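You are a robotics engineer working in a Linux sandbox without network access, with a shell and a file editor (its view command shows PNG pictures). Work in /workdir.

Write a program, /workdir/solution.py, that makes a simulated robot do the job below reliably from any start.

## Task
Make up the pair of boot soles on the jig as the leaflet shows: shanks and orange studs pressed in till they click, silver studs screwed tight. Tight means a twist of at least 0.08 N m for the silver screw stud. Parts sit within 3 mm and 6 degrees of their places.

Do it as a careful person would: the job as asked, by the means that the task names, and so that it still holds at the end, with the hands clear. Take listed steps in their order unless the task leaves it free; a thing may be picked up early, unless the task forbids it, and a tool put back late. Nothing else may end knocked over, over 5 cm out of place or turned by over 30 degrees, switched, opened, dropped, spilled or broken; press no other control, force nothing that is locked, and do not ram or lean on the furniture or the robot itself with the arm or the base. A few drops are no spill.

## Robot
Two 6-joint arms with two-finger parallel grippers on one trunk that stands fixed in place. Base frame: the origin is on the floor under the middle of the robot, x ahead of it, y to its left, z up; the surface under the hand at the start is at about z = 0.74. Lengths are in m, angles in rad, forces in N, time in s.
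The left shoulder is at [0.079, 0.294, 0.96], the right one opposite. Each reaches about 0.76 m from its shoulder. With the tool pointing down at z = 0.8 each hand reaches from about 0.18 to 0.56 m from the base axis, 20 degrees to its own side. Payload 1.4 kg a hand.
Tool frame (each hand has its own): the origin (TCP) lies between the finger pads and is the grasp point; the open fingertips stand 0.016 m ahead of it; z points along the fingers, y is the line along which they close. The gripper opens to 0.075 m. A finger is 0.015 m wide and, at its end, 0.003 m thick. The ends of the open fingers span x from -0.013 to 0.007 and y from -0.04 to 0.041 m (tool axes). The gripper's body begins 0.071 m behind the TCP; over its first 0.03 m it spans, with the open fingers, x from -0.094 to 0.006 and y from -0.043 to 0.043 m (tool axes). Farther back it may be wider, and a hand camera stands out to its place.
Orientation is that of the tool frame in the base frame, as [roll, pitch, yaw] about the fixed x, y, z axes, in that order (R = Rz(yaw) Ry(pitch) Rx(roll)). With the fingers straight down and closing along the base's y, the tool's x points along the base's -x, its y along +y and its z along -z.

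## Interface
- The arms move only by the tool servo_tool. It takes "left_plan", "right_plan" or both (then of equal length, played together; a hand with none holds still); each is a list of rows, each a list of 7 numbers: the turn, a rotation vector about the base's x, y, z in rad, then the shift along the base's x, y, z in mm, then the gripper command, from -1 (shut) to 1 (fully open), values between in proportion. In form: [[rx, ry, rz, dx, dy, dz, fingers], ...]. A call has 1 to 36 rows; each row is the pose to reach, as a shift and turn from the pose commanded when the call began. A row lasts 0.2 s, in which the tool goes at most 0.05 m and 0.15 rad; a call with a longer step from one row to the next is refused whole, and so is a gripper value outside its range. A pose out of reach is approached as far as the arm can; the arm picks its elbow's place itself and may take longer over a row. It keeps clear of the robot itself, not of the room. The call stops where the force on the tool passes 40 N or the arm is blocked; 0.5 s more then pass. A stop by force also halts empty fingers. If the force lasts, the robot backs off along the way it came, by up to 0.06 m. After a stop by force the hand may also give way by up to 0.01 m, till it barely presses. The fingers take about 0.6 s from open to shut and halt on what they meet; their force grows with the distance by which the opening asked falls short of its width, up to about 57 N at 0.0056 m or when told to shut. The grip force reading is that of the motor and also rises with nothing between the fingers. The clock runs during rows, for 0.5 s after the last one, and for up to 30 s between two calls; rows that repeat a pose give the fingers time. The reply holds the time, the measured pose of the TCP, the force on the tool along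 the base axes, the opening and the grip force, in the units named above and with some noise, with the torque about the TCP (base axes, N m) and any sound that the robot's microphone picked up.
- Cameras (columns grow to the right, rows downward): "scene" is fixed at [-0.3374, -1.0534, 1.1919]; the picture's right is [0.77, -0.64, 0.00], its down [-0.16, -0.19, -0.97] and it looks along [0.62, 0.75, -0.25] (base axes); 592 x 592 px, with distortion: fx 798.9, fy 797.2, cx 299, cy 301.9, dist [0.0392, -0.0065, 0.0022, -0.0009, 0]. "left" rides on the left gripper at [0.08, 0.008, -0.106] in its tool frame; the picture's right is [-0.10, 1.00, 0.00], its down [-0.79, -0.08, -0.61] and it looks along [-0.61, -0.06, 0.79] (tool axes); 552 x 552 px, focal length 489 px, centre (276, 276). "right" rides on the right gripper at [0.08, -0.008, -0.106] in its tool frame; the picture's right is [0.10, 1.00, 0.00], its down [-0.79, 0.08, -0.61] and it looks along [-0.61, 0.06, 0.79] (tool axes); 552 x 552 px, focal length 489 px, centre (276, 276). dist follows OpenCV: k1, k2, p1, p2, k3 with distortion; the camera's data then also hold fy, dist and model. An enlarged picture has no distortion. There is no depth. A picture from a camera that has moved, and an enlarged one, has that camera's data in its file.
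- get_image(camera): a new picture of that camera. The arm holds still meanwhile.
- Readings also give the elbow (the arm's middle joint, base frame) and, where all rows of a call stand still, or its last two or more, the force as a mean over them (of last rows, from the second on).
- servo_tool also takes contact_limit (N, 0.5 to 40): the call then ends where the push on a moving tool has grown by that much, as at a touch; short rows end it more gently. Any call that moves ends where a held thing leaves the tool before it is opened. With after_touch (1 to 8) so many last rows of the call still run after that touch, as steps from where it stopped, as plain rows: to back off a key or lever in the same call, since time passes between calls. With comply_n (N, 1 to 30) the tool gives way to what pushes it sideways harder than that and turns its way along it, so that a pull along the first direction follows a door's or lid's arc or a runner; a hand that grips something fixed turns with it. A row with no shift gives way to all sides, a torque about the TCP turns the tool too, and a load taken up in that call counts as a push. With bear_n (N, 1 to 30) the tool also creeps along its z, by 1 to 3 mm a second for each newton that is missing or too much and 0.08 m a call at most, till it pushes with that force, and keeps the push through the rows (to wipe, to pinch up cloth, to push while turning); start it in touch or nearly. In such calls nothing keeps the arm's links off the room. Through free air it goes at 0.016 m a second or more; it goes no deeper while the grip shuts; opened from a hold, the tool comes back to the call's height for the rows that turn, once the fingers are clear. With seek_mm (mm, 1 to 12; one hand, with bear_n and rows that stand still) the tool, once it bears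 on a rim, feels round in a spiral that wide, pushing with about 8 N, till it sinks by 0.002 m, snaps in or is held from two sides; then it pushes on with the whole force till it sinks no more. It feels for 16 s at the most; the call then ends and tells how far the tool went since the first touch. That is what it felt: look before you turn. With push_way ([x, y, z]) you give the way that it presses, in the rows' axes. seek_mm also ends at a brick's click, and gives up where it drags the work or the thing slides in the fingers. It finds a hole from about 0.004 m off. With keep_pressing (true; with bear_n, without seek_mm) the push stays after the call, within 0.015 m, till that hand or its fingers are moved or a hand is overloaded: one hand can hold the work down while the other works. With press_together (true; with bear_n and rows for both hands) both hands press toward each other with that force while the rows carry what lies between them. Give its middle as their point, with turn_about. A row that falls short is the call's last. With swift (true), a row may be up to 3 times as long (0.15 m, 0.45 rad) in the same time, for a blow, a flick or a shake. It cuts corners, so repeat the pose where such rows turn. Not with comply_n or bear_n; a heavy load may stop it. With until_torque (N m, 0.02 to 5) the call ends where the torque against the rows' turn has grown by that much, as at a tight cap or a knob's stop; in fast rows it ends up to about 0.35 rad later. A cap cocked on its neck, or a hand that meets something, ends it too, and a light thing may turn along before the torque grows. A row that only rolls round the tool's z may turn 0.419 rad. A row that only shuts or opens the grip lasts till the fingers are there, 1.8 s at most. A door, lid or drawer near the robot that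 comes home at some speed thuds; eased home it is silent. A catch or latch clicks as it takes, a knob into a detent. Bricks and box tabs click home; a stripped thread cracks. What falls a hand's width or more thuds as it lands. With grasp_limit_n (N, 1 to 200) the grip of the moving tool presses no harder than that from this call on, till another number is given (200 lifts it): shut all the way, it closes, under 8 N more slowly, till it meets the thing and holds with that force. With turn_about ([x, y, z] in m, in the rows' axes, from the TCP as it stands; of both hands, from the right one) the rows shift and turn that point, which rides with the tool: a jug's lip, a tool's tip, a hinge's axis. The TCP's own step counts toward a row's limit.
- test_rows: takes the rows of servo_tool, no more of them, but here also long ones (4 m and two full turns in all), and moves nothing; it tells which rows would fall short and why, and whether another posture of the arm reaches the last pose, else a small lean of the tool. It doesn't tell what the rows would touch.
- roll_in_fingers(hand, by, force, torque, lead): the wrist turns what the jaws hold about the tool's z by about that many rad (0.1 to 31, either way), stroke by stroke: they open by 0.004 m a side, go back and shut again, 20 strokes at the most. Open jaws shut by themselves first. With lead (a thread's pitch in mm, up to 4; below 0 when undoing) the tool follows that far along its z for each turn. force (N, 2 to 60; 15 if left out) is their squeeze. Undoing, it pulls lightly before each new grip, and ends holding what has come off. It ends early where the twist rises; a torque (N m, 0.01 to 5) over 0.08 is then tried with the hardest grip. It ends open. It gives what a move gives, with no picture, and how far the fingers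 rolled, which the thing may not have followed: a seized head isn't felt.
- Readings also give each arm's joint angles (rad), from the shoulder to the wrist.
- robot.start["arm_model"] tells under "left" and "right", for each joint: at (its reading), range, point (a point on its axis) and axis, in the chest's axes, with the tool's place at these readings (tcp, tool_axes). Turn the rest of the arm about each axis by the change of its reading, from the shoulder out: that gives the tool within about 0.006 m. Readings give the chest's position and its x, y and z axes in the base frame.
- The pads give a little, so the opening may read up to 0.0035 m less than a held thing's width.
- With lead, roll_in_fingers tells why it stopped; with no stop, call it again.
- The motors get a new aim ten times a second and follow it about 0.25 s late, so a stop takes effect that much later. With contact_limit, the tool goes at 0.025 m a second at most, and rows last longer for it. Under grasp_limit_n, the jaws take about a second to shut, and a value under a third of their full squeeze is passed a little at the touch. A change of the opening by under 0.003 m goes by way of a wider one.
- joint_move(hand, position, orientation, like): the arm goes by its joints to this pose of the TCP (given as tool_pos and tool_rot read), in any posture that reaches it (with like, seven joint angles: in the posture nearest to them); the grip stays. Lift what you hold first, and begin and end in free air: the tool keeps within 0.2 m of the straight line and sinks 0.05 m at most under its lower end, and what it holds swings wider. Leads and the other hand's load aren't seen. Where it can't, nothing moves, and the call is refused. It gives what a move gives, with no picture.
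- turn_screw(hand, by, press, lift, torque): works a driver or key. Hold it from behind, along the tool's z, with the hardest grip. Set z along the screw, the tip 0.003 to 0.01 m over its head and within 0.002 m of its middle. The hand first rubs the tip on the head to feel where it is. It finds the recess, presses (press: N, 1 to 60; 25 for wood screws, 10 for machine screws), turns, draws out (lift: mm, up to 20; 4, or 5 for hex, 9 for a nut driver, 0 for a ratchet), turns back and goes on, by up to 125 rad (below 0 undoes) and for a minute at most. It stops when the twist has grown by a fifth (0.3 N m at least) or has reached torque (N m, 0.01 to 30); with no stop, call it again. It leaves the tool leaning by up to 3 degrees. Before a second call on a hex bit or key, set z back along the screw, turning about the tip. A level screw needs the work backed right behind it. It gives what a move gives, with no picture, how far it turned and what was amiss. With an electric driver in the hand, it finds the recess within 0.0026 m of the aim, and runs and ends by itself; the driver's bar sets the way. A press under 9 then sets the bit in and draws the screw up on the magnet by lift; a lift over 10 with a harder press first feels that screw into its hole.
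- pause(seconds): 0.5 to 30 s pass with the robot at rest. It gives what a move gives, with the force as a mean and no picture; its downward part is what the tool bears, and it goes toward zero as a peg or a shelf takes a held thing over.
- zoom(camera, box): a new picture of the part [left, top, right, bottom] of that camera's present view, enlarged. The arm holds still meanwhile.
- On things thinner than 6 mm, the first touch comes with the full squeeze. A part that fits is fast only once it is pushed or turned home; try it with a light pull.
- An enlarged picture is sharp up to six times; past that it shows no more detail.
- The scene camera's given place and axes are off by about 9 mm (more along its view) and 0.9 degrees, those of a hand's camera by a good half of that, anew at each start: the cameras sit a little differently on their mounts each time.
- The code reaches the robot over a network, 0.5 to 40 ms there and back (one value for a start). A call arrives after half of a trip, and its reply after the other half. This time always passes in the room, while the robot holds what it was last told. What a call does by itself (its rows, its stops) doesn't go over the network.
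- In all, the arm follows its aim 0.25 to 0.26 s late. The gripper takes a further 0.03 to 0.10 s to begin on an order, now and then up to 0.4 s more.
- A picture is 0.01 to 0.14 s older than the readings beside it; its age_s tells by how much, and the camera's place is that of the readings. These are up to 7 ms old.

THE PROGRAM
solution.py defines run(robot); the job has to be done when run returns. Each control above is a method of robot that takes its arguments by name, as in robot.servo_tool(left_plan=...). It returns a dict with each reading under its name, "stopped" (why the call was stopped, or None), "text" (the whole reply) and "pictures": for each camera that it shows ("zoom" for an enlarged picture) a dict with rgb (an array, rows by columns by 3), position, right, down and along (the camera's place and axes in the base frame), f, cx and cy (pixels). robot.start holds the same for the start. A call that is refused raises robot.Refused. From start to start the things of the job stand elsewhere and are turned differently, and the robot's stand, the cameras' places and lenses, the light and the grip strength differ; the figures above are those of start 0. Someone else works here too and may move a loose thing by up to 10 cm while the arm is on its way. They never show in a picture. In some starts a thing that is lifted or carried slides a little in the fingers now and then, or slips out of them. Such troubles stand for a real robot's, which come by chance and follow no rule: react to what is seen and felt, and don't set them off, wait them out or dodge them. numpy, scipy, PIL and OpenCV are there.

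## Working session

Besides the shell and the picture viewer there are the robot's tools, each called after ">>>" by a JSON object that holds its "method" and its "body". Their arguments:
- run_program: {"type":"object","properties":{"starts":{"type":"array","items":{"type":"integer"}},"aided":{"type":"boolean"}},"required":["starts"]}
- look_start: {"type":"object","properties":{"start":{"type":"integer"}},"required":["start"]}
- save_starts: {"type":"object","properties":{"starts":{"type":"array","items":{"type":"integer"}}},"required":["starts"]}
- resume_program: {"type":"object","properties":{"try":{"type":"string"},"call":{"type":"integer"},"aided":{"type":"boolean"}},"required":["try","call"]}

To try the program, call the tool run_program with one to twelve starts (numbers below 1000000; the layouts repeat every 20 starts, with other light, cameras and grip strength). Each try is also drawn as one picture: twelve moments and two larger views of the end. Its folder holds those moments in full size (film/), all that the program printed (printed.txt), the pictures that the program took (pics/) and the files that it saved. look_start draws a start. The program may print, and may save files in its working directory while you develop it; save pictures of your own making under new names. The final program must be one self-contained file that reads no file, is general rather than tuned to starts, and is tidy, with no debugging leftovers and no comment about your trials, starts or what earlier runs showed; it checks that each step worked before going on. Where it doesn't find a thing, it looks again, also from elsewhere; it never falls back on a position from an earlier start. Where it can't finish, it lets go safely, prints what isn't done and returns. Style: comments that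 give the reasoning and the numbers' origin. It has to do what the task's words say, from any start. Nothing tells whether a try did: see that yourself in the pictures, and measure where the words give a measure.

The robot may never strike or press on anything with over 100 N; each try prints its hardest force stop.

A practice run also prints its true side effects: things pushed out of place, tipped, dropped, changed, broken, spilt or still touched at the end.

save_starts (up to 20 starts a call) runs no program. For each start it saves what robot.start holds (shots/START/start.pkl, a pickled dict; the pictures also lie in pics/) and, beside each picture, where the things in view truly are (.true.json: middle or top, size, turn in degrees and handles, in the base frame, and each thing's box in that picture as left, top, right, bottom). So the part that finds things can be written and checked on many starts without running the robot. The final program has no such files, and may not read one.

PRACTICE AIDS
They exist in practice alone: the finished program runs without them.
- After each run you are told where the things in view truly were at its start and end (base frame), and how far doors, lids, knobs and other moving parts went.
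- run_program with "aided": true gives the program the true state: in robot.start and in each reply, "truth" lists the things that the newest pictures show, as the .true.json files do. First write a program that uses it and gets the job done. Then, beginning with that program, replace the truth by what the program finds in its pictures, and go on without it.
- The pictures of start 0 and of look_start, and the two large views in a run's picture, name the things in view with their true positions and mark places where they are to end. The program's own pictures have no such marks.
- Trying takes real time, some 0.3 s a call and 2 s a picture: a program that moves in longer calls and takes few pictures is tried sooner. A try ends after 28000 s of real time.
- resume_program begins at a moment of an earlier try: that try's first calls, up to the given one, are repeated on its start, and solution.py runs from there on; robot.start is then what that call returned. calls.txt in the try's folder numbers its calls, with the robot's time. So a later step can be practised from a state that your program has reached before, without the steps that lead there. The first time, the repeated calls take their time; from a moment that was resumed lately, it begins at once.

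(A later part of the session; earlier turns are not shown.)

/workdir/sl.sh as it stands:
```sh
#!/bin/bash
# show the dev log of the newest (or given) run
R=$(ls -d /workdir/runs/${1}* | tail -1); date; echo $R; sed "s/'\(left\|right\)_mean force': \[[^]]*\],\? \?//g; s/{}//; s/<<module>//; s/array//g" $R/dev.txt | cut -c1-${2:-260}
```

>>> {"method": "run_program", "body": {"starts": [0,1,2,3,4,5]}}

```text
start 0: the program crashed; ended at 96 s after 47 calls; force stops 0; side effects: none; picture: runs/020_start0/film.png
truly, at the start (base frame, m): left boot sole middle [0.575, 0.362, 0.757], turned -92.0 degrees; right boot sole middle [0.552, -0.437, 0.757], turned -84.0 degrees; yellow clamp bar middle [0.645, -0.313, 0.758], turned -86.0 degrees; black shank middle [0.616, 0.234, 0.754], turned 0.0 degrees; orange stud middle [0.521, 0.209, 0.756], turned -90.0 degrees; orange stud middle [0.52, 0.259, 0.756], turned -90.0 degrees; orange stud middle [0.566, 0.209, 0.756], turned -90.0 degrees; orange stud middle [0.565, 0.259, 0.756], turned -90.0 degrees; silver screw stud middle [0.476, 0.208, 0.757], turned -90.0 degrees; silver screw stud middle [0.475, 0.258, 0.757], turned -90.0 degrees; black shank middle [0.584, -0.306, 0.754], turned 4.0 degrees; orange stud middle [0.488, -0.288, 0.756], turned -86.0 degrees; orange stud middle [0.491, -0.337, 0.756], turned -86.0 degrees; orange stud middle [0.533, -0.285, 0.756], turned -86.0 degrees; orange stud middle [0.536, -0.335, 0.756], turned -86.0 degrees; silver screw stud middle [0.443, -0.29, 0.757], turned -86.0 degrees
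truly, at the end (base frame, m): left boot sole middle [0.57, 0.324, 0.757], turned -92.0 degrees; right boot sole middle [0.567, -0.039, 0.756], turned -90.0 degrees; yellow clamp bar middle [0.645, -0.313, 0.758], turned -86.0 degrees; black shank middle [0.616, 0.234, 0.754], turned 0.0 degrees; orange stud middle [0.521, 0.209, 0.756], turned -90.0 degrees; orange stud middle [0.52, 0.259, 0.756], turned -90.0 degrees; orange stud middle [0.566, 0.209, 0.756], turned -90.0 degrees; orange stud middle [0.565, 0.259, 0.756], turned -90.0 degrees; silver screw stud middle [0.476, 0.208, 0.757], turned -90.0 degrees; silver screw stud middle [0.475, 0.258, 0.757], turned -90.0 degrees; black shank middle [0.584, -0.306, 0.754], turned 4.0 degrees; orange stud middle [0.488, -0.288, 0.756], turned -86.0 degrees; orange stud middle [0.491, -0.337, 0.756], turned -86.0 degrees; orange stud middle [0.533, -0.285, 0.756], turned -86.0 degrees; orange stud middle [0.536, -0.335, 0.756], turned -86.0 degrees; silver screw stud middle [0.443, -0.29, 0.757], turned -86.0 degrees
Traceback (most recent call last):
  File "solution.py", line 1265, in run
    use(s);do(part,seat);fitted.append((part,seat));checkpoint(part.name,W)
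           ~~^^^^^^^^^^^
  File "solution.py", line 1099, in lay
    self.take(part, self.tilt_for(part, seat))
    ~~~~~~~~~^^^^^^^^^^^^^^^^^^^^^^^^^^^^^^^^^
  File "solution.py", line 992, in take
    T = see()
  File "solution.py", line 988, in see
    raise Trouble(f"the {part.name} is no longer where it was seen")
<run_path>.Trouble: the left sole is no longer where it was seen

start 1: the program crashed; ended at 132 s after 91 calls; force stops 0; side effects: sole left is still touched; picture: runs/020_start1/film.png
truly, at the start (base frame, m): left boot sole middle [0.567, 0.364, 0.757], turned -86.0 degrees; right boot sole middle [0.543, -0.435, 0.757], turned -88.0 degrees; yellow clamp bar middle [0.643, -0.317, 0.758], turned -90.0 degrees; black shank middle [0.62, 0.24, 0.754], turned 6.0 degrees; orange stud middle [0.527, 0.206, 0.756], turned -84.0 degrees; orange stud middle [0.523, 0.256, 0.756], turned -84.0 degrees; orange stud middle [0.572, 0.211, 0.756], turned -84.0 degrees; orange stud middle [0.567, 0.26, 0.756], turned -84.0 degrees; silver screw stud middle [0.483, 0.202, 0.757], turned -84.0 degrees; silver screw stud middle [0.478, 0.251, 0.757], turned -84.0 degrees; black shank middle [0.583, -0.307, 0.754], turned 0.0 degrees; orange stud middle [0.488, -0.282, 0.756], turned -90.0 degrees; orange stud middle [0.488, -0.332, 0.756], turned -90.0 degrees; orange stud middle [0.533, -0.282, 0.756], turned -90.0 degrees; orange stud middle [0.533, -0.332, 0.756], turned -90.0 degrees; silver screw stud middle [0.443, -0.282, 0.757], turned -90.0 degrees
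truly, at the end (base frame, m): left boot sole middle [0.569, 0.067, 0.778], turned -90.0 degrees; right boot sole middle [0.567, -0.04, 0.756], turned -90.0 degrees; yellow clamp bar middle [0.643, -0.317, 0.758], turned -90.0 degrees; black shank middle [0.62, 0.24, 0.754], turned 6.0 degrees; orange stud middle [0.523, 0.256, 0.756], turned -84.0 degrees; orange stud middle [0.572, 0.211, 0.756], turned -84.0 degrees; orange stud middle [0.567, 0.26, 0.756], turned -84.0 degrees; black shank middle [0.583, -0.307, 0.754], turned 0.0 degrees; orange stud middle [0.488, -0.282, 0.756], turned -90.0 degrees; orange stud middle [0.488, -0.332, 0.756], turned -90.0 degrees; orange stud middle [0.533, -0.282, 0.756], turned -90.0 degrees; orange stud middle [0.533, -0.332, 0.756], turned -90.0 degrees; silver screw stud middle [0.443, -0.282, 0.757], turned -90.0 degrees; silver screw stud middle [0.443, -0.332, 0.757], turned -90.0 degrees; sole jig middle [0.567, 0.015, 0.758], turned -90.0 degrees; left sole board middle [0.573, 0.306, 0.746], turned -84.0 degrees
Traceback (most recent call last):
  File "solution.py", line 1265, in run
    use(s);do(part,seat);fitted.append((part,seat));checkpoint(part.name,W)
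           ~~^^^^^^^^^^^
  File "solution.py", line 1100, in lay
    seat = self.enter(seat, SIDES)
  File "solution.py", line 1086, in enter
    if not slide_in(mouth):
           ~~~~~~~~^^^^^^^
  File "solution.py", line 1065, in slide_in
    jig = see()
  File "solution.py", line 1048, in see
    return self.see_work(self.jig, sides, slack(0.5, 0.5, 0.2, 0.2))
           ~~~~~~~~~~~~~^^^^^^^^^^^^^^^^^^^^^^^^^^^^^^^^^^^^^^^^^^^^
  File "solution.py", line 1021, in see_work
    raise Trouble(f"the {part.name} does not show in the fingers as it should")
<run_path>.Trouble: the left sole does not show in the fingers as it should

start 2: the program crashed; ended at 139 s after 97 calls; force stops 0; side effects: sole left is still touched; picture: runs/020_start2/film.png
truly, at the start (base frame, m): left boot sole middle [0.557, 0.375, 0.757], turned -85.0 degrees; right boot sole middle [0.561, -0.442, 0.757], turned -87.0 degrees; yellow clamp bar middle [0.658, -0.322, 0.758], turned -89.0 degrees; black shank middle [0.612, 0.253, 0.754], turned 7.0 degrees; orange stud middle [0.521, 0.216, 0.756], turned -83.0 degrees; orange stud middle [0.515, 0.266, 0.756], turned -83.0 degrees; orange stud middle [0.566, 0.222, 0.756], turned -83.0 degrees; orange stud middle [0.56, 0.271, 0.756], turned -83.0 degrees; silver screw stud middle [0.476, 0.211, 0.757], turned -83.0 degrees; silver screw stud middle [0.47, 0.26, 0.757], turned -83.0 degrees; black shank middle [0.598, -0.313, 0.754], turned 1.0 degrees; orange stud middle [0.502, -0.291, 0.756], turned -89.0 degrees; orange stud middle [0.504, -0.341, 0.756], turned -89.0 degrees; orange stud middle [0.547, -0.29, 0.756], turned -89.0 degrees; orange stud middle [0.549, -0.34, 0.756], turned -89.0 degrees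; silver screw stud middle [0.457, -0.292, 0.757], turned -89.0 degrees
truly, at the end (base frame, m): left boot sole middle [0.57, 0.068, 0.776], turned -90.0 degrees; right boot sole middle [0.567, -0.039, 0.756], turned -90.0 degrees; yellow clamp bar middle [0.658, -0.322, 0.758], turned -89.0 degrees; black shank middle [0.612, 0.253, 0.754], turned 7.0 degrees; orange stud middle [0.515, 0.266, 0.756], turned -83.0 degrees; orange stud middle [0.566, 0.222, 0.756], turned -83.0 degrees; silver screw stud middle [0.476, 0.211, 0.757], turned -83.0 degrees; black shank middle [0.598, -0.313, 0.754], turned 1.0 degrees; orange stud middle [0.502, -0.291, 0.756], turned -89.0 degrees; orange stud middle [0.504, -0.341, 0.756], turned -89.0 degrees; orange stud middle [0.547, -0.29, 0.756], turned -89.0 degrees; orange stud middle [0.549, -0.34, 0.756], turned -89.0 degrees; silver screw stud middle [0.457, -0.292, 0.757], turned -89.0 degrees; silver screw stud middle [0.459, -0.342, 0.757], turned -89.0 degrees; sole jig middle [0.567, 0.015, 0.758], turned -90.0 degrees; left sole board middle [0.564, 0.317, 0.746], turned -83.0 degrees
Traceback (most recent call last):
  File "solution.py", line 1265, in run
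    use(s);do(part,seat);fitted.append((part,seat));checkpoint(part.name,W)
           ~~^^^^^^^^^^^
  File "solution.py", line 1100, in lay
    seat = self.enter(seat, SIDES)
  File "solution.py", line 1086, in enter
    if not slide_in(mouth):
           ~~~~~~~~^^^^^^^
  File "solution.py", line 1065, in slide_in
    jig = see()
  File "solution.py", line 1048, in see
    return self.see_work(self.jig, sides, slack(0.5, 0.5, 0.2, 0.2))
           ~~~~~~~~~~~~~^^^^^^^^^^^^^^^^^^^^^^^^^^^^^^^^^^^^^^^^^^^^
  File "solution.py", line 1021, in see_work
    raise Trouble(f"the {part.name} does not show in the fingers as it should")
<run_path>.Trouble: the left sole does not show in the fingers as it should

start 3: the program crashed; ended at 126 s after 83 calls; force stops 0; side effects: sole left is still touched; picture: runs/020_start3/film.png
truly, at the start (base frame, m): left boot sole middle [0.581, 0.353, 0.757], turned -97.0 degrees; right boot sole middle [0.567, -0.428, 0.757], turned -88.0 degrees; yellow clamp bar middle [0.667, -0.31, 0.758], turned -90.0 degrees; black shank middle [0.61, 0.222, 0.754], turned -5.0 degrees; orange stud middle [0.513, 0.205, 0.756], turned -95.0 degrees; orange stud middle [0.517, 0.255, 0.756], turned -95.0 degrees; orange stud middle [0.558, 0.201, 0.756], turned -95.0 degrees; orange stud middle [0.562, 0.251, 0.756], turned -95.0 degrees; silver screw stud middle [0.468, 0.209, 0.757], turned -95.0 degrees; silver screw stud middle [0.472, 0.258, 0.757], turned -95.0 degrees; black shank middle [0.607, -0.3, 0.754], turned 0.0 degrees; orange stud middle [0.512, -0.275, 0.756], turned -90.0 degrees; orange stud middle [0.512, -0.325, 0.756], turned -90.0 degrees; orange stud middle [0.557, -0.275, 0.756], turned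 -90.0 degrees; orange stud middle [0.557, -0.325, 0.756], turned -90.0 degrees; silver screw stud middle [0.467, -0.275, 0.757], turned -90.0 degrees
truly, at the end (base frame, m): left boot sole middle [0.57, 0.069, 0.778], turned -90.0 degrees; right boot sole middle [0.567, -0.039, 0.756], turned -90.0 degrees; yellow clamp bar middle [0.667, -0.31, 0.758], turned -90.0 degrees; black shank middle [0.61, 0.222, 0.754], turned -5.0 degrees; orange stud middle [0.513, 0.205, 0.756], turned -95.0 degrees; orange stud middle [0.517, 0.255, 0.756], turned -95.0 degrees; orange stud middle [0.558, 0.201, 0.756], turned -95.0 degrees; orange stud middle [0.562, 0.251, 0.756], turned -95.0 degrees; silver screw stud middle [0.468, 0.209, 0.757], turned -95.0 degrees; silver screw stud middle [0.472, 0.258, 0.757], turned -95.0 degrees; black shank middle [0.607, -0.3, 0.754], turned 0.0 degrees; orange stud middle [0.512, -0.275, 0.756], turned -90.0 degrees; orange stud middle [0.512, -0.325, 0.756], turned -90.0 degrees; orange stud middle [0.557, -0.275, 0.756], turned -90.0 degrees; orange stud middle [0.557, -0.325, 0.756], turned -90.0 degrees; silver screw stud middle [0.467, -0.275, 0.757], turned -90.0 degrees
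Traceback (most recent call last):
  File "solution.py", line 1265, in run
    use(s);do(part,seat);fitted.append((part,seat));checkpoint(part.name,W)
           ~~^^^^^^^^^^^
  File "solution.py", line 1100, in lay
    seat = self.enter(seat, SIDES)
  File "solution.py", line 1086, in enter
    if not slide_in(mouth):
           ~~~~~~~~^^^^^^^
  File "solution.py", line 1065, in slide_in
    jig = see()
  File "solution.py", line 1048, in see
    return self.see_work(self.jig, sides, slack(0.5, 0.5, 0.2, 0.2))
           ~~~~~~~~~~~~~^^^^^^^^^^^^^^^^^^^^^^^^^^^^^^^^^^^^^^^^^^^^
  File "solution.py", line 1021, in see_work
    raise Trouble(f"the {part.name} does not show in the fingers as it should")
<run_path>.Trouble: the left sole does not show in the fingers as it should

start 4: the program crashed; ended at 374 s after 295 calls; force stops 0; side effects: sole stud left is still touched; picture: runs/020_start4/film.png
truly, at the start (base frame, m): left boot sole middle [0.567, 0.343, 0.757], turned -92.0 degrees; right boot sole middle [0.558, -0.436, 0.757], turned -88.0 degrees; yellow clamp bar middle [0.658, -0.318, 0.758], turned -90.0 degrees; black shank middle [0.607, 0.215, 0.754], turned 0.0 degrees; orange stud middle [0.512, 0.19, 0.756], turned -90.0 degrees; orange stud middle [0.512, 0.24, 0.756], turned -90.0 degrees; orange stud middle [0.557, 0.19, 0.756], turned -90.0 degrees; orange stud middle [0.557, 0.24, 0.756], turned -90.0 degrees; silver screw stud middle [0.467, 0.19, 0.757], turned -90.0 degrees; silver screw stud middle [0.467, 0.24, 0.757], turned -90.0 degrees; black shank middle [0.598, -0.308, 0.754], turned 0.0 degrees; orange stud middle [0.503, -0.283, 0.756], turned -90.0 degrees; orange stud middle [0.503, -0.333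, 0.756], turned -90.0 degrees; orange stud middle [0.548, -0.283, 0.756], turned -90.0 degrees; orange stud middle [0.548, -0.333, 0.756], turned -90.0 degrees; silver screw stud middle [0.458, -0.284, 0.757], turned -90.0 degrees
truly, at the end (base frame, m): left boot sole middle [0.567, 0.069, 0.756], turned -90.0 degrees; right boot sole middle [0.567, -0.039, 0.756], turned -90.0 degrees; yellow clamp bar middle [0.511, 0.015, 0.766], turned 90.0 degrees; black shank middle [0.561, 0.072, 0.762], turned 90.0 degrees; orange stud middle [0.661, 0.084, 0.771], turned -83.0 degrees; orange stud middle [0.659, 0.045, 0.764], turned -90.0 degrees; black shank middle [0.561, -0.042, 0.762], turned 90.0 degrees; orange stud middle [0.503, -0.333, 0.756], turned -90.0 degrees; orange stud middle [0.548, -0.333, 0.756], turned -90.0 degrees; silver screw stud middle [0.458, -0.284, 0.757], turned -90.0 degrees; silver screw stud middle [0.458, -0.334, 0.757], turned -90.0 degrees; sole jig middle [0.567, 0.015, 0.758], turned -90.0 degrees; sole leaflet middle [0.838, 0.215, 0.873], turned -92.0 degrees; left sole board middle [0.567, 0.285, 0.746], turned -90.0 degrees; right sole board middle [0.558, -0.378, 0.746], turned -90.0 degrees
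Traceback (most recent call last):
  File "solution.py", line 1265, in run
    use(s);do(part,seat);fitted.append((part,seat));checkpoint(part.name,W)
           ~~^^^^^^^^^^^
  File "solution.py", line 1108, in press_in
    self.enter(seat, [self.side])
    ~~~~~~~~~~^^^^^^^^^^^^^^^^^^^
  File "solution.py", line 1090, in enter
    raise Trouble(f"the {part.name} did not find its place")
<run_path>.Trouble: the orange stud did not find its place

start 5: the program crashed; ended at 25 s after 11 calls; force stops 0; side effects: none; picture: runs/020_start5/film.png
truly, at the start (base frame, m): left boot sole middle [0.567, 0.343, 0.757], turned -92.0 degrees; right boot sole middle [0.555, -0.433, 0.757], turned -86.0 degrees; yellow clamp bar middle [0.651, -0.313, 0.758], turned -88.0 degrees; black shank middle [0.607, 0.215, 0.754], turned 0.0 degrees; orange stud middle [0.512, 0.19, 0.756], turned -90.0 degrees; orange stud middle [0.512, 0.24, 0.756], turned -90.0 degrees; orange stud middle [0.557, 0.19, 0.756], turned -90.0 degrees; orange stud middle [0.557, 0.24, 0.756], turned -90.0 degrees; silver screw stud middle [0.467, 0.19, 0.757], turned -90.0 degrees; silver screw stud middle [0.467, 0.24, 0.757], turned -90.0 degrees; black shank middle [0.591, -0.304, 0.754], turned 2.0 degrees; orange stud middle [0.495, -0.282, 0.756], turned -88.0 degrees; orange stud middle [0.497, -0.332, 0.756], turned -88.0 degrees; orange stud middle [0.54, -0.281, 0.756], turned -88.0 degrees; orange stud middle [0.542, -0.331, 0.756], turned -88.0 degrees; silver screw stud middle [0.452, -0.334, 0.757], turned -88.0 degrees
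truly, at the end (base frame, m): left boot sole middle [0.567, 0.343, 0.757], turned -92.0 degrees; right boot sole middle [0.555, -0.433, 0.757], turned -86.0 degrees; yellow clamp bar middle [0.651, -0.313, 0.758], turned -88.0 degrees; black shank middle [0.607, 0.215, 0.754], turned 0.0 degrees; orange stud middle [0.512, 0.19, 0.756], turned -90.0 degrees; orange stud middle [0.512, 0.24, 0.756], turned -90.0 degrees; orange stud middle [0.557, 0.19, 0.756], turned -90.0 degrees; orange stud middle [0.557, 0.24, 0.756], turned -90.0 degrees; silver screw stud middle [0.467, 0.24, 0.757], turned -90.0 degrees; black shank middle [0.591, -0.304, 0.754], turned 2.0 degrees; orange stud middle [0.495, -0.282, 0.756], turned -88.0 degrees; orange stud middle [0.497, -0.332, 0.756], turned -88.0 degrees; orange stud middle [0.54, -0.281, 0.756], turned -88.0 degrees; orange stud middle [0.542, -0.331, 0.756], turned -88.0 degrees; silver screw stud middle [0.45, -0.284, 0.757], turned -88.0 degrees; silver screw stud middle [0.452, -0.334, 0.757], turned -88.0 degrees
Traceback (most recent call last):
  File "solution.py", line 1256, in run
    w=use(s);w.survey();LOG('errors',w.arm.errors/DEG,'mount',w.arm.mount[:3,3]*1e3,'jig',w.jig[:3,3]*1e3,rotvec(w.jig[:3,:3])/DEG)
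             ~~~~~~~~^^
  File "solution.py", line 899, in survey
    raise Trouble(f"the {self.side} camera did not see enough to calibrate its arm")
<run_path>.Trouble: the left camera did not see enough to calibrate its arm
```

```bash
cd /workdir; ./sl.sh 020_start5 200 | tail -22; echo; ./sl.sh 020_start1 200 | grep -A70 "===== 2" | grep -v "pic " | head -60;  ./sl.sh 020_start1 200 | tail -12
```

```text
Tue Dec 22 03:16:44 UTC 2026
/workdir/runs/020_start5
#1 t=2.7  right go<park<use  (10, ([25.7, 80.4, -47.0])) -> [298.7 -362.1 940.4] F [-0.2, 0.3, 0.5] M [-0.02, 0.03, 0.05] w 0.0751 0.0   2.0s
#2 t=6.1  left go<search<survey  (14, ([92.7, 175.9, -112.2])) -> [419.9 402.9 902.5] F [0.4, -0.1, 1.0] M [-0.01, 0.03, -0.02] w 0.0749 0.0   2.9s
#3 pic 1 left ['search', 'survey'] 2.3s
   fit sight share 1.00 n 486 x [-1.1 0.8 2.8 -0.1 -1.3 -0.8 -0.0 0.7 0.8 -0.2] doubt [0.4 0.2 0.5 0.2 0.2 0.1] T [525.0 356.2 763.2] [-0.0 -1.3 5.2]
   mount 0.99 [-4.9 0.6 1.0 0.5 -0.4 0.0 -0.1]
#4 t=10.6  left go<look_round<survey  (15, ([143.7, -40.2, -85.5])) -> [561.4 359.8 813.6] F [-1.0, 1.1, 0.4] M [-0.01, 0.04, -0.04] w 0.0749 0.1   3.6s
#5 pic 2 left ['look_round', 'survey'] 1.6s
   fit look_round share 0.13 n 51 x [4.7 9.9 1.2 -0.1 0.3 2.8 0.0 0.1 0.1 0.0] doubt [2.0 0.1 1.3 1.0 0.4 0.1] T [529.0 364.0 764.7] [-0.2 -1.0 8.0]
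#6 t=15.4  left go<search<survey  (20, ([-153.7, -319.8, 85.5])) -> [410.0 41.2 902.7] F [0.0, 0.4, 0.7] M [0.01, 0.06, -0.05] w 0.0749 0.2   4.1s
#7 pic 3 left ['search', 'survey'] 2.1s
   fit sight_jig share 1.00 n 95 x [0.3 2.7 4.8 -1.6 -1.1 -0.7 0.0] doubt [0.9 0.2 1.9 0.8 0.6 0.3] T [518.4 18.4 755.4] [-1.6 -1.2 7.3]
   fit sight_jig share 0.99 n 295 x [1.4 -0.3 -0.7 -0.2 0.2 -0.1 -0.0 -0.0] doubt [0.2 0.1 0.2 0.2 0.1 0.0] T [519.8 18.3 754.9] [-1.8 -1.0 7.2]
   mount 0.96 [-4.9 0.5 0.9 0.4 -0.4 -0.0 -0.0]
#8 t=20.5  left go<look_round<survey  (20, ([101.6, 30.9, -46.3])) -> [511.3 73.4 855.6] F [-2.7, 0.5, 0.0] M [0.01, 0.0, -0.02] w 0.0749 0.1   4.1s
#9 pic 4 left ['look_round', 'survey'] 1.5s
   fit look_round share 0.99 n 266 x [-10.0 -11.5 -0.5 -0.0 2.3 -0.3 -0.0 -0.0] doubt [0.2 0.2 0.3 0.1 0.1 0.1] T [511.3 6.0 756.6] [-1.9 1.3 6.9]
   mount 0.99 [-4.9 0.6 1.0 0.4 -0.4 0.0 -0.1]
#10 t=24.9  left go<look_round<survey  (18, ([99.7, 11.9, -23.4])) -> [609.6 85.6 830.4] F [-1.6, 1.3, 0.3] M [0.01, 0.03, -0.04] w 0.0749 0.1   3.8s
#11 pic 5 left ['look_round', 'survey'] 1.2s
   fit look_round share 0.14 n 24 x [8.6 -3.8 10.7 0.1 -2.1 1.1 -0.0 0.0] doubt [2.6 1.5 0.9 0.4 0.5 1.1] T [528.8 14.9 763.9] [-1.5 -3.1 8.4]

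===== 2 left left sole 03:02:52
#69 t=107.4  right go<park<use  (24, ([-234.2, -309.4, 176.3])) -> [291.2 -365.1 943.4] F [0.9, -0.5, 0.5] M [-0.02, -0.02, 0.02] w 0.0632 0.1   5.7s
#70 t=110.8  left go<take<lay  (14, ([226.9, 19.5, -142.6])) -> [530.1 374.0 797.4] F [-1.1, 0.4, -0.4] M [0.03, 0.05, 0.0] w 0.0751 0.1   3.2s
   fit see share 0.99 n 460 x [-0.1 -0.2 -0.4 0.1 0.0 -0.1 -0.0 0.2 0.4 -0.3] doubt [0.1 0.0 0.1 0.1 0.0 0.0] T [505.2 367.7 761.3] [0.1 0.0 4.3]
#72 t=113.3  left creep<take<lay  (9, ([8.3, -5.0, -18.3])) -> [539.2 369.8 779.9] F [-1.7, 0.0, 0.2] M [-0.02, 0.05, -0.03] w 0.0751 0.1   2.1s
   CREEP take way [7.3 -6.3 -18.3] [0.1 -0.5 0.2] off [0.9 0.7 0.7] [-0.1 -0.2 0.1]
   fit see share 0.99 n 485 x [-0.1 0.0 -0.2 0.1 -0.0 0.1 -0.0 0.1 0.4 -0.3] doubt [0.1 0.0 0.1 0.1 0.0 0.0] T [505.1 367.7 761.4] [0.1 -0.0 4.4]
#74 t=114.7  left creep<take<lay  (4, ([0.8, -2.1, -5.5])) -> [541.0 367.6 776.4] F [-0.5, 0.2, 1.1] M [0.01, 0.02, 0.0] w 0.0751 0.1   1.2s
   CREEP take way [0.4 -2.2 -5.5] [0.1 0.2 -0.0] off [1.0 -0.2 2.0] [-0.0 -0.5 0.0]
#75 t=116.1  left jaws<take<lay  (3, ([0.0, 0.0, 0.0])) -> [541.0 367.6 775.9] F [-2.0, -0.9, -0.4] M [-0.07, -0.02, -0.04] w 0.0501 56.1   2.0s
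#76 t=120.7  left go<enter<lay  (20, ([-3.1, -290.3, 36.9])) -> [530.9 81.1 803.2] F [-2.6, 1.2, -0.6] M [0.03, 0.07, -0.06] w 0.0501 56.1   6.7s
   fit see_work share 0.96 n 375 x [-0.1 0.6 -0.2 0.2 0.1 -0.1 -0.0 0.1 0.0 -0.4] doubt [0.1 0.0 0.1 0.1 0.0 0.0] T [499.3 87.4 790.1] [0.9 1.8 0.3]
   fit see_work share 0.98 n 195 x [-0.1 -0.6 0.6 -0.0 -0.1 -0.2 -0.0 -0.0 0.1 0.3 -0.0] doubt [0.4 0.2 0.2 0.1 0.1 0.1] T [509.8 22.3 751.2] [0.1 -0.2 0.6]
#78 t=122.8  left creep<enter<lay  (7, ([9.0, -9.4, -1.3])) -> [540.3 70.0 801.7] F [-1.8, 0.4, -0.3] M [0.0, 0.03, -0.02] w 0.0501 56.1   2.7s
   CREEP enter way [12.1 -5.0 -1.3] [-0.8 -2.0 0.3] off [1.1 -1.2 -0.4] [0.1 0.2 -0.0]
   fit see_work share 0.95 n 370 x [-0.0 0.0 -0.0 -0.0 0.1 0.0 -0.0 0.1 0.0 -0.4] doubt [0.1 0.0 0.1 0.1 0.0 0.0] T [509.2 76.2 787.6] [0.3 0.0 0.6]
   fit see_work share 0.98 n 187 x [0.0 -0.5 0.5 -0.0 -0.1 -0.1 0.0 -0.0 0.1 0.4 -0.2] doubt [0.4 0.2 0.2 0.1 0.1 0.1] T [509.9 22.3 751.1] [0.1 -0.2 0.7]
#80 t=124.9  left creep<enter<lay  (7, ([0.0, 0.2, -9.3])) -> [541.6 69.5 798.7] F [1.2, 0.7, 1.3] M [0.05, 0.19, -0.02] w 0.0501 56.0   3.3s
   CREEP enter way [-0.0 0.2 -9.3] [-0.1 -0.2 0.1] off [1.4 -0.1 6.2] [-0.2 -0.5 0.2]
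   fit see_work share 0.95 n 371 x [-0.0 -0.0 -0.0 -0.0 0.2 -0.0 -0.0 0.1 0.0 -0.4] doubt [0.1 0.0 0.1 0.1 0.0 0.0] T [510.6 75.5 784.3] [-0.1 -0.4 0.9]
   fit see_work share 0.98 n 186 x [0.1 -0.3 0.4 -0.0 -0.1 0.0 0.0 -0.0 0.1 0.4 -0.1] doubt [0.4 0.3 0.2 0.1 0.1 0.1] T [510.0 22.5 751.0] [0.1 -0.2 0.8]
   MISS left sole [[1.6, -0.3, 24.2], [1.6, -0.1, 24.7]] lean [-0.2 -0.2 0.1] held [32.1 -1.4 -3.8] tilt 29.2
#82 t=126.1  left creep<slide_in<enter  (3, ([-1.3, 0.9, -1.8])) -> [541.8 69.6 797.9] F [0.6, -0.3, 1.6] M [0.05, 0.21, -0.01] w 0.0501 55.4   2.1s
   CREEP slide_in way [-1.5 0.3 -1.8] [0.2 0.2 -0.1] off [1.7 -0.1 1.0] [-0.3 -0.5 0.1]
   fit see_work share 0.97 n 381 x [-0.2 -0.0 -0.1 -0.0 1.2 -0.0 -0.0 0.1 0.0 -0.4] doubt [0.1 0.0 0.1 0.1 0.0 0.0] T [510.8 75.6 783.9] [-0.2 0.5 0.8]
   fit see_work share 0.97 n 186 x [0.0 -0.0 0.1 0.0 -0.1 0.0 0.0 -0.0 0.1 0.5 -0.1] doubt [0.4 0.3 0.2 0.1 0.1 0.1] T [510.0 22.7 750.7] [0.1 -0.2 0.8]
   MISS left sole [[1.9, -0.2, 24.1], [1.9, -0.2, 22.7]] lean [-0.3 0.6 0.0] held [31.8 -1.4 -4.3] tilt 29.5
#84 t=127.4  left creep<slide_in<enter  (3, ([-1.8, 1.0, -1.8])) -> [541.7 69.9 798.1] F [1.3, -0.4, 1.3] M [-0.01, 0.26, -0.03] w 0.0501 55.8   1.9s
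   CREEP slide_in way [-2.0 0.2 -1.8] [0.3 -0.6 -0.0] off [1.8 0.1 2.0] [-0.4 -0.0 -0.0]
   fit see_work share 0.94 n 376 x [-0.0 0.0 -0.1 -0.0 0.4 -0.0 -0.0 0.1 0.0 -0.4] doubt [0.1 0.0 0.1 0.1 0.0 0.0] T [510.9 75.9 783.9] [-0.3 0.2 0.7]
   fit see_work share 0.96 n 188 x [0.1 0.2 0.0 0.0 -0.0 0.0 0.0 -0.0 0.0 0.5 -0.1] doubt [0.4 0.3 0.2 0.1 0.1 0.1] T [510.0 22.9 750.7] [0.2 -0.1 0.8]
   MISS left sole [[1.9, -0.1, 24.1], [2.0, -0.3, 23.5]] lean [-0.4 0.3 -0.1] held [31.7 -1.4 -4.4] tilt 30.2
#86 t=128.7  left creep<slide_in<enter  (3, ([-1.7, 0.9, -1.6])) -> [541.7 69.9 797.9] F [4.2, -1.3, -1.2] M [-0.03, 0.19, -0.02] w 0.0501 55.6   2.2s
   CREEP slide_in way [-1.9 0.1 -1.6] [0.4 -0.3 0.1] off [1.9 -0.1 1.5] [-0.3 -0.4 -0.0]
   fit see_work share 0.93 n 377 x [-0.1 -0.0 -0.2 -0.0 1.6 -0.0 -0.0 0.1 0.0 -0.3] doubt [0.1 0.0 0.1 0.1 0.0 0.0] T [511.2 76.0 784.1] [-0.2 1.1 0.7]
   fit see_work share 0.97 n 193 x [0.2 0.2 0.2 0.0 -0.0 0.0 0.0 -0.0 0.0 0.5 -0.1] doubt [0.4 0.3 0.2 0.1 0.1 0.1] T [510.1 22.9 750.8] [0.1 -0.1 0.8]
   MISS left sole [[2.0, 0.0, 24.2], [2.1, -0.2, 21.4]] lean [-0.3 1.3 -0.1] held [31.2 -1.4 -5.0] tilt 30.9
#88 t=130.2  left creep<slide_in<enter  (4, ([-2.1, 0.8, -2.2])) -> [541.4 69.2 796.8] F [1.0, -0.7, 2.4] M [0.05, 0.28, -0.06] w 0.0501 55.5   2.5s
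   CREEP slide_in way [-2.2 -0.1 -2.2] [0.3 -1.3 0.1] off [2.2 -0.6 1.1] [-0.1 -0.5 0.0]
   fit see_work share 0.89 n 372 x [-0.3 -0.0 -0.4 -0.2 2.9 -0.1 -0.0 -0.0 0.0 -0.1] doubt [0.1 0.0 0.1 0.1 0.0 0.0] T [511.4 75.4 783.5] [-0.2 2.3 0.7]
   fit see_work share 0.97 n 200 x [-0.1 -0.3 -0.1 0.0 -0.0 -0.1 0.0 -0.0 0.0 0.5 -0.1] doubt [0.4 0.3 0.2 0.1 0.1 0.1] T [509.8 22.5 750.5] [0.2 -0.1 0.7]
   MISS left sole [[2.5, 0.1, 23.8], [2.5, -0.0, 18.6]] lean [-0.3 2.4 -0.0] held [30.4 -1.4 -6.0] tilt 32.6
#90 t=131.6  left creep<slide_in<enter  (4, ([-2.8, 1.0, -2.9])) -> [540.5 69.3 796.5] F [1.3, -0.7, 2.6] M [0.03, 0.22, -0.01] w 0.0501 55.7   2.4s
   CREEP slide_in way [-3.0 -0.3 -2.9] [0.3 -2.4 0.0] off [2.0 0.0 2.6] [0.2 -0.8 0.2]
   fit see_work share 0.20 n 85 x [0.2 -0.5 5.9 -0.2 -1.6 -0.4 -0.0 0.2 0.0 0.1] doubt [0.1 0.1 0.1 0.1 0.1 0.1] T [511.1 75.4 786.5] [0.1 -2.5 0.5]
   fit see_work share 0.97 n 193 x [0.2 0.2 0.2 0.0 -0.0 0.0 0.0 -0.0 0.0 0.5 -0.1] doubt [0.4 0.3 0.2 0.1 0.1 0.1] T [510.1 22.9 750.8] [0.1 -0.1 0.8]
   MISS left sole [[2.0, 0.0, 24.2], [2.1, -0.2, 21.4]] lean [-0.3 1.3 -0.1] held [31.2 -1.4 -5.0] tilt 30.9
#88 t=130.2  left creep<slide_in<enter  (4, ([-2.1, 0.8, -2.2])) -> [541.4 69.2 796.8] F [1.0, -0.7, 2.4] M [0.05, 0.28, -0.06] w 0.0501 55.5   2.5s
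   CREEP slide_in way [-2.2 -0.1 -2.2] [0.3 -1.3 0.1] off [2.2 -0.6 1.1] [-0.1 -0.5 0.0]
#89 pic 40 left ['see_work', 'slide_in'] 1.0s
   fit see_work share 0.89 n 372 x [-0.3 -0.0 -0.4 -0.2 2.9 -0.1 -0.0 -0.0 0.0 -0.1] doubt [0.1 0.0 0.1 0.1 0.0 0.0] T [511.4 75.4 783.5] [-0.2 2.3 0.7]
   fit see_work share 0.97 n 200 x [-0.1 -0.3 -0.1 0.0 -0.0 -0.1 0.0 -0.0 0.0 0.5 -0.1] doubt [0.4 0.3 0.2 0.1 0.1 0.1] T [509.8 22.5 750.5] [0.2 -0.1 0.7]
   MISS left sole [[2.5, 0.1, 23.8], [2.5, -0.0, 18.6]] lean [-0.3 2.4 -0.0] held [30.4 -1.4 -6.0] tilt 32.6
#90 t=131.6  left creep<slide_in<enter  (4, ([-2.8, 1.0, -2.9])) -> [540.5 69.3 796.5] F [1.3, -0.7, 2.6] M [0.03, 0.22, -0.01] w 0.0501 55.7   2.4s
   CREEP slide_in way [-3.0 -0.3 -2.9] [0.3 -2.4 0.0] off [2.0 0.0 2.6] [0.2 -0.8 0.2]
#91 pic 41 left ['see_work', 'slide_in'] 1.0s
   fit see_work share 0.20 n 85 x [0.2 -0.5 5.9 -0.2 -1.6 -0.4 -0.0 0.2 0.0 0.1] doubt [0.1 0.1 0.1 0.1 0.1 0.1] T [511.1 75.4 786.5] [0.1 -2.5 0.5]
```

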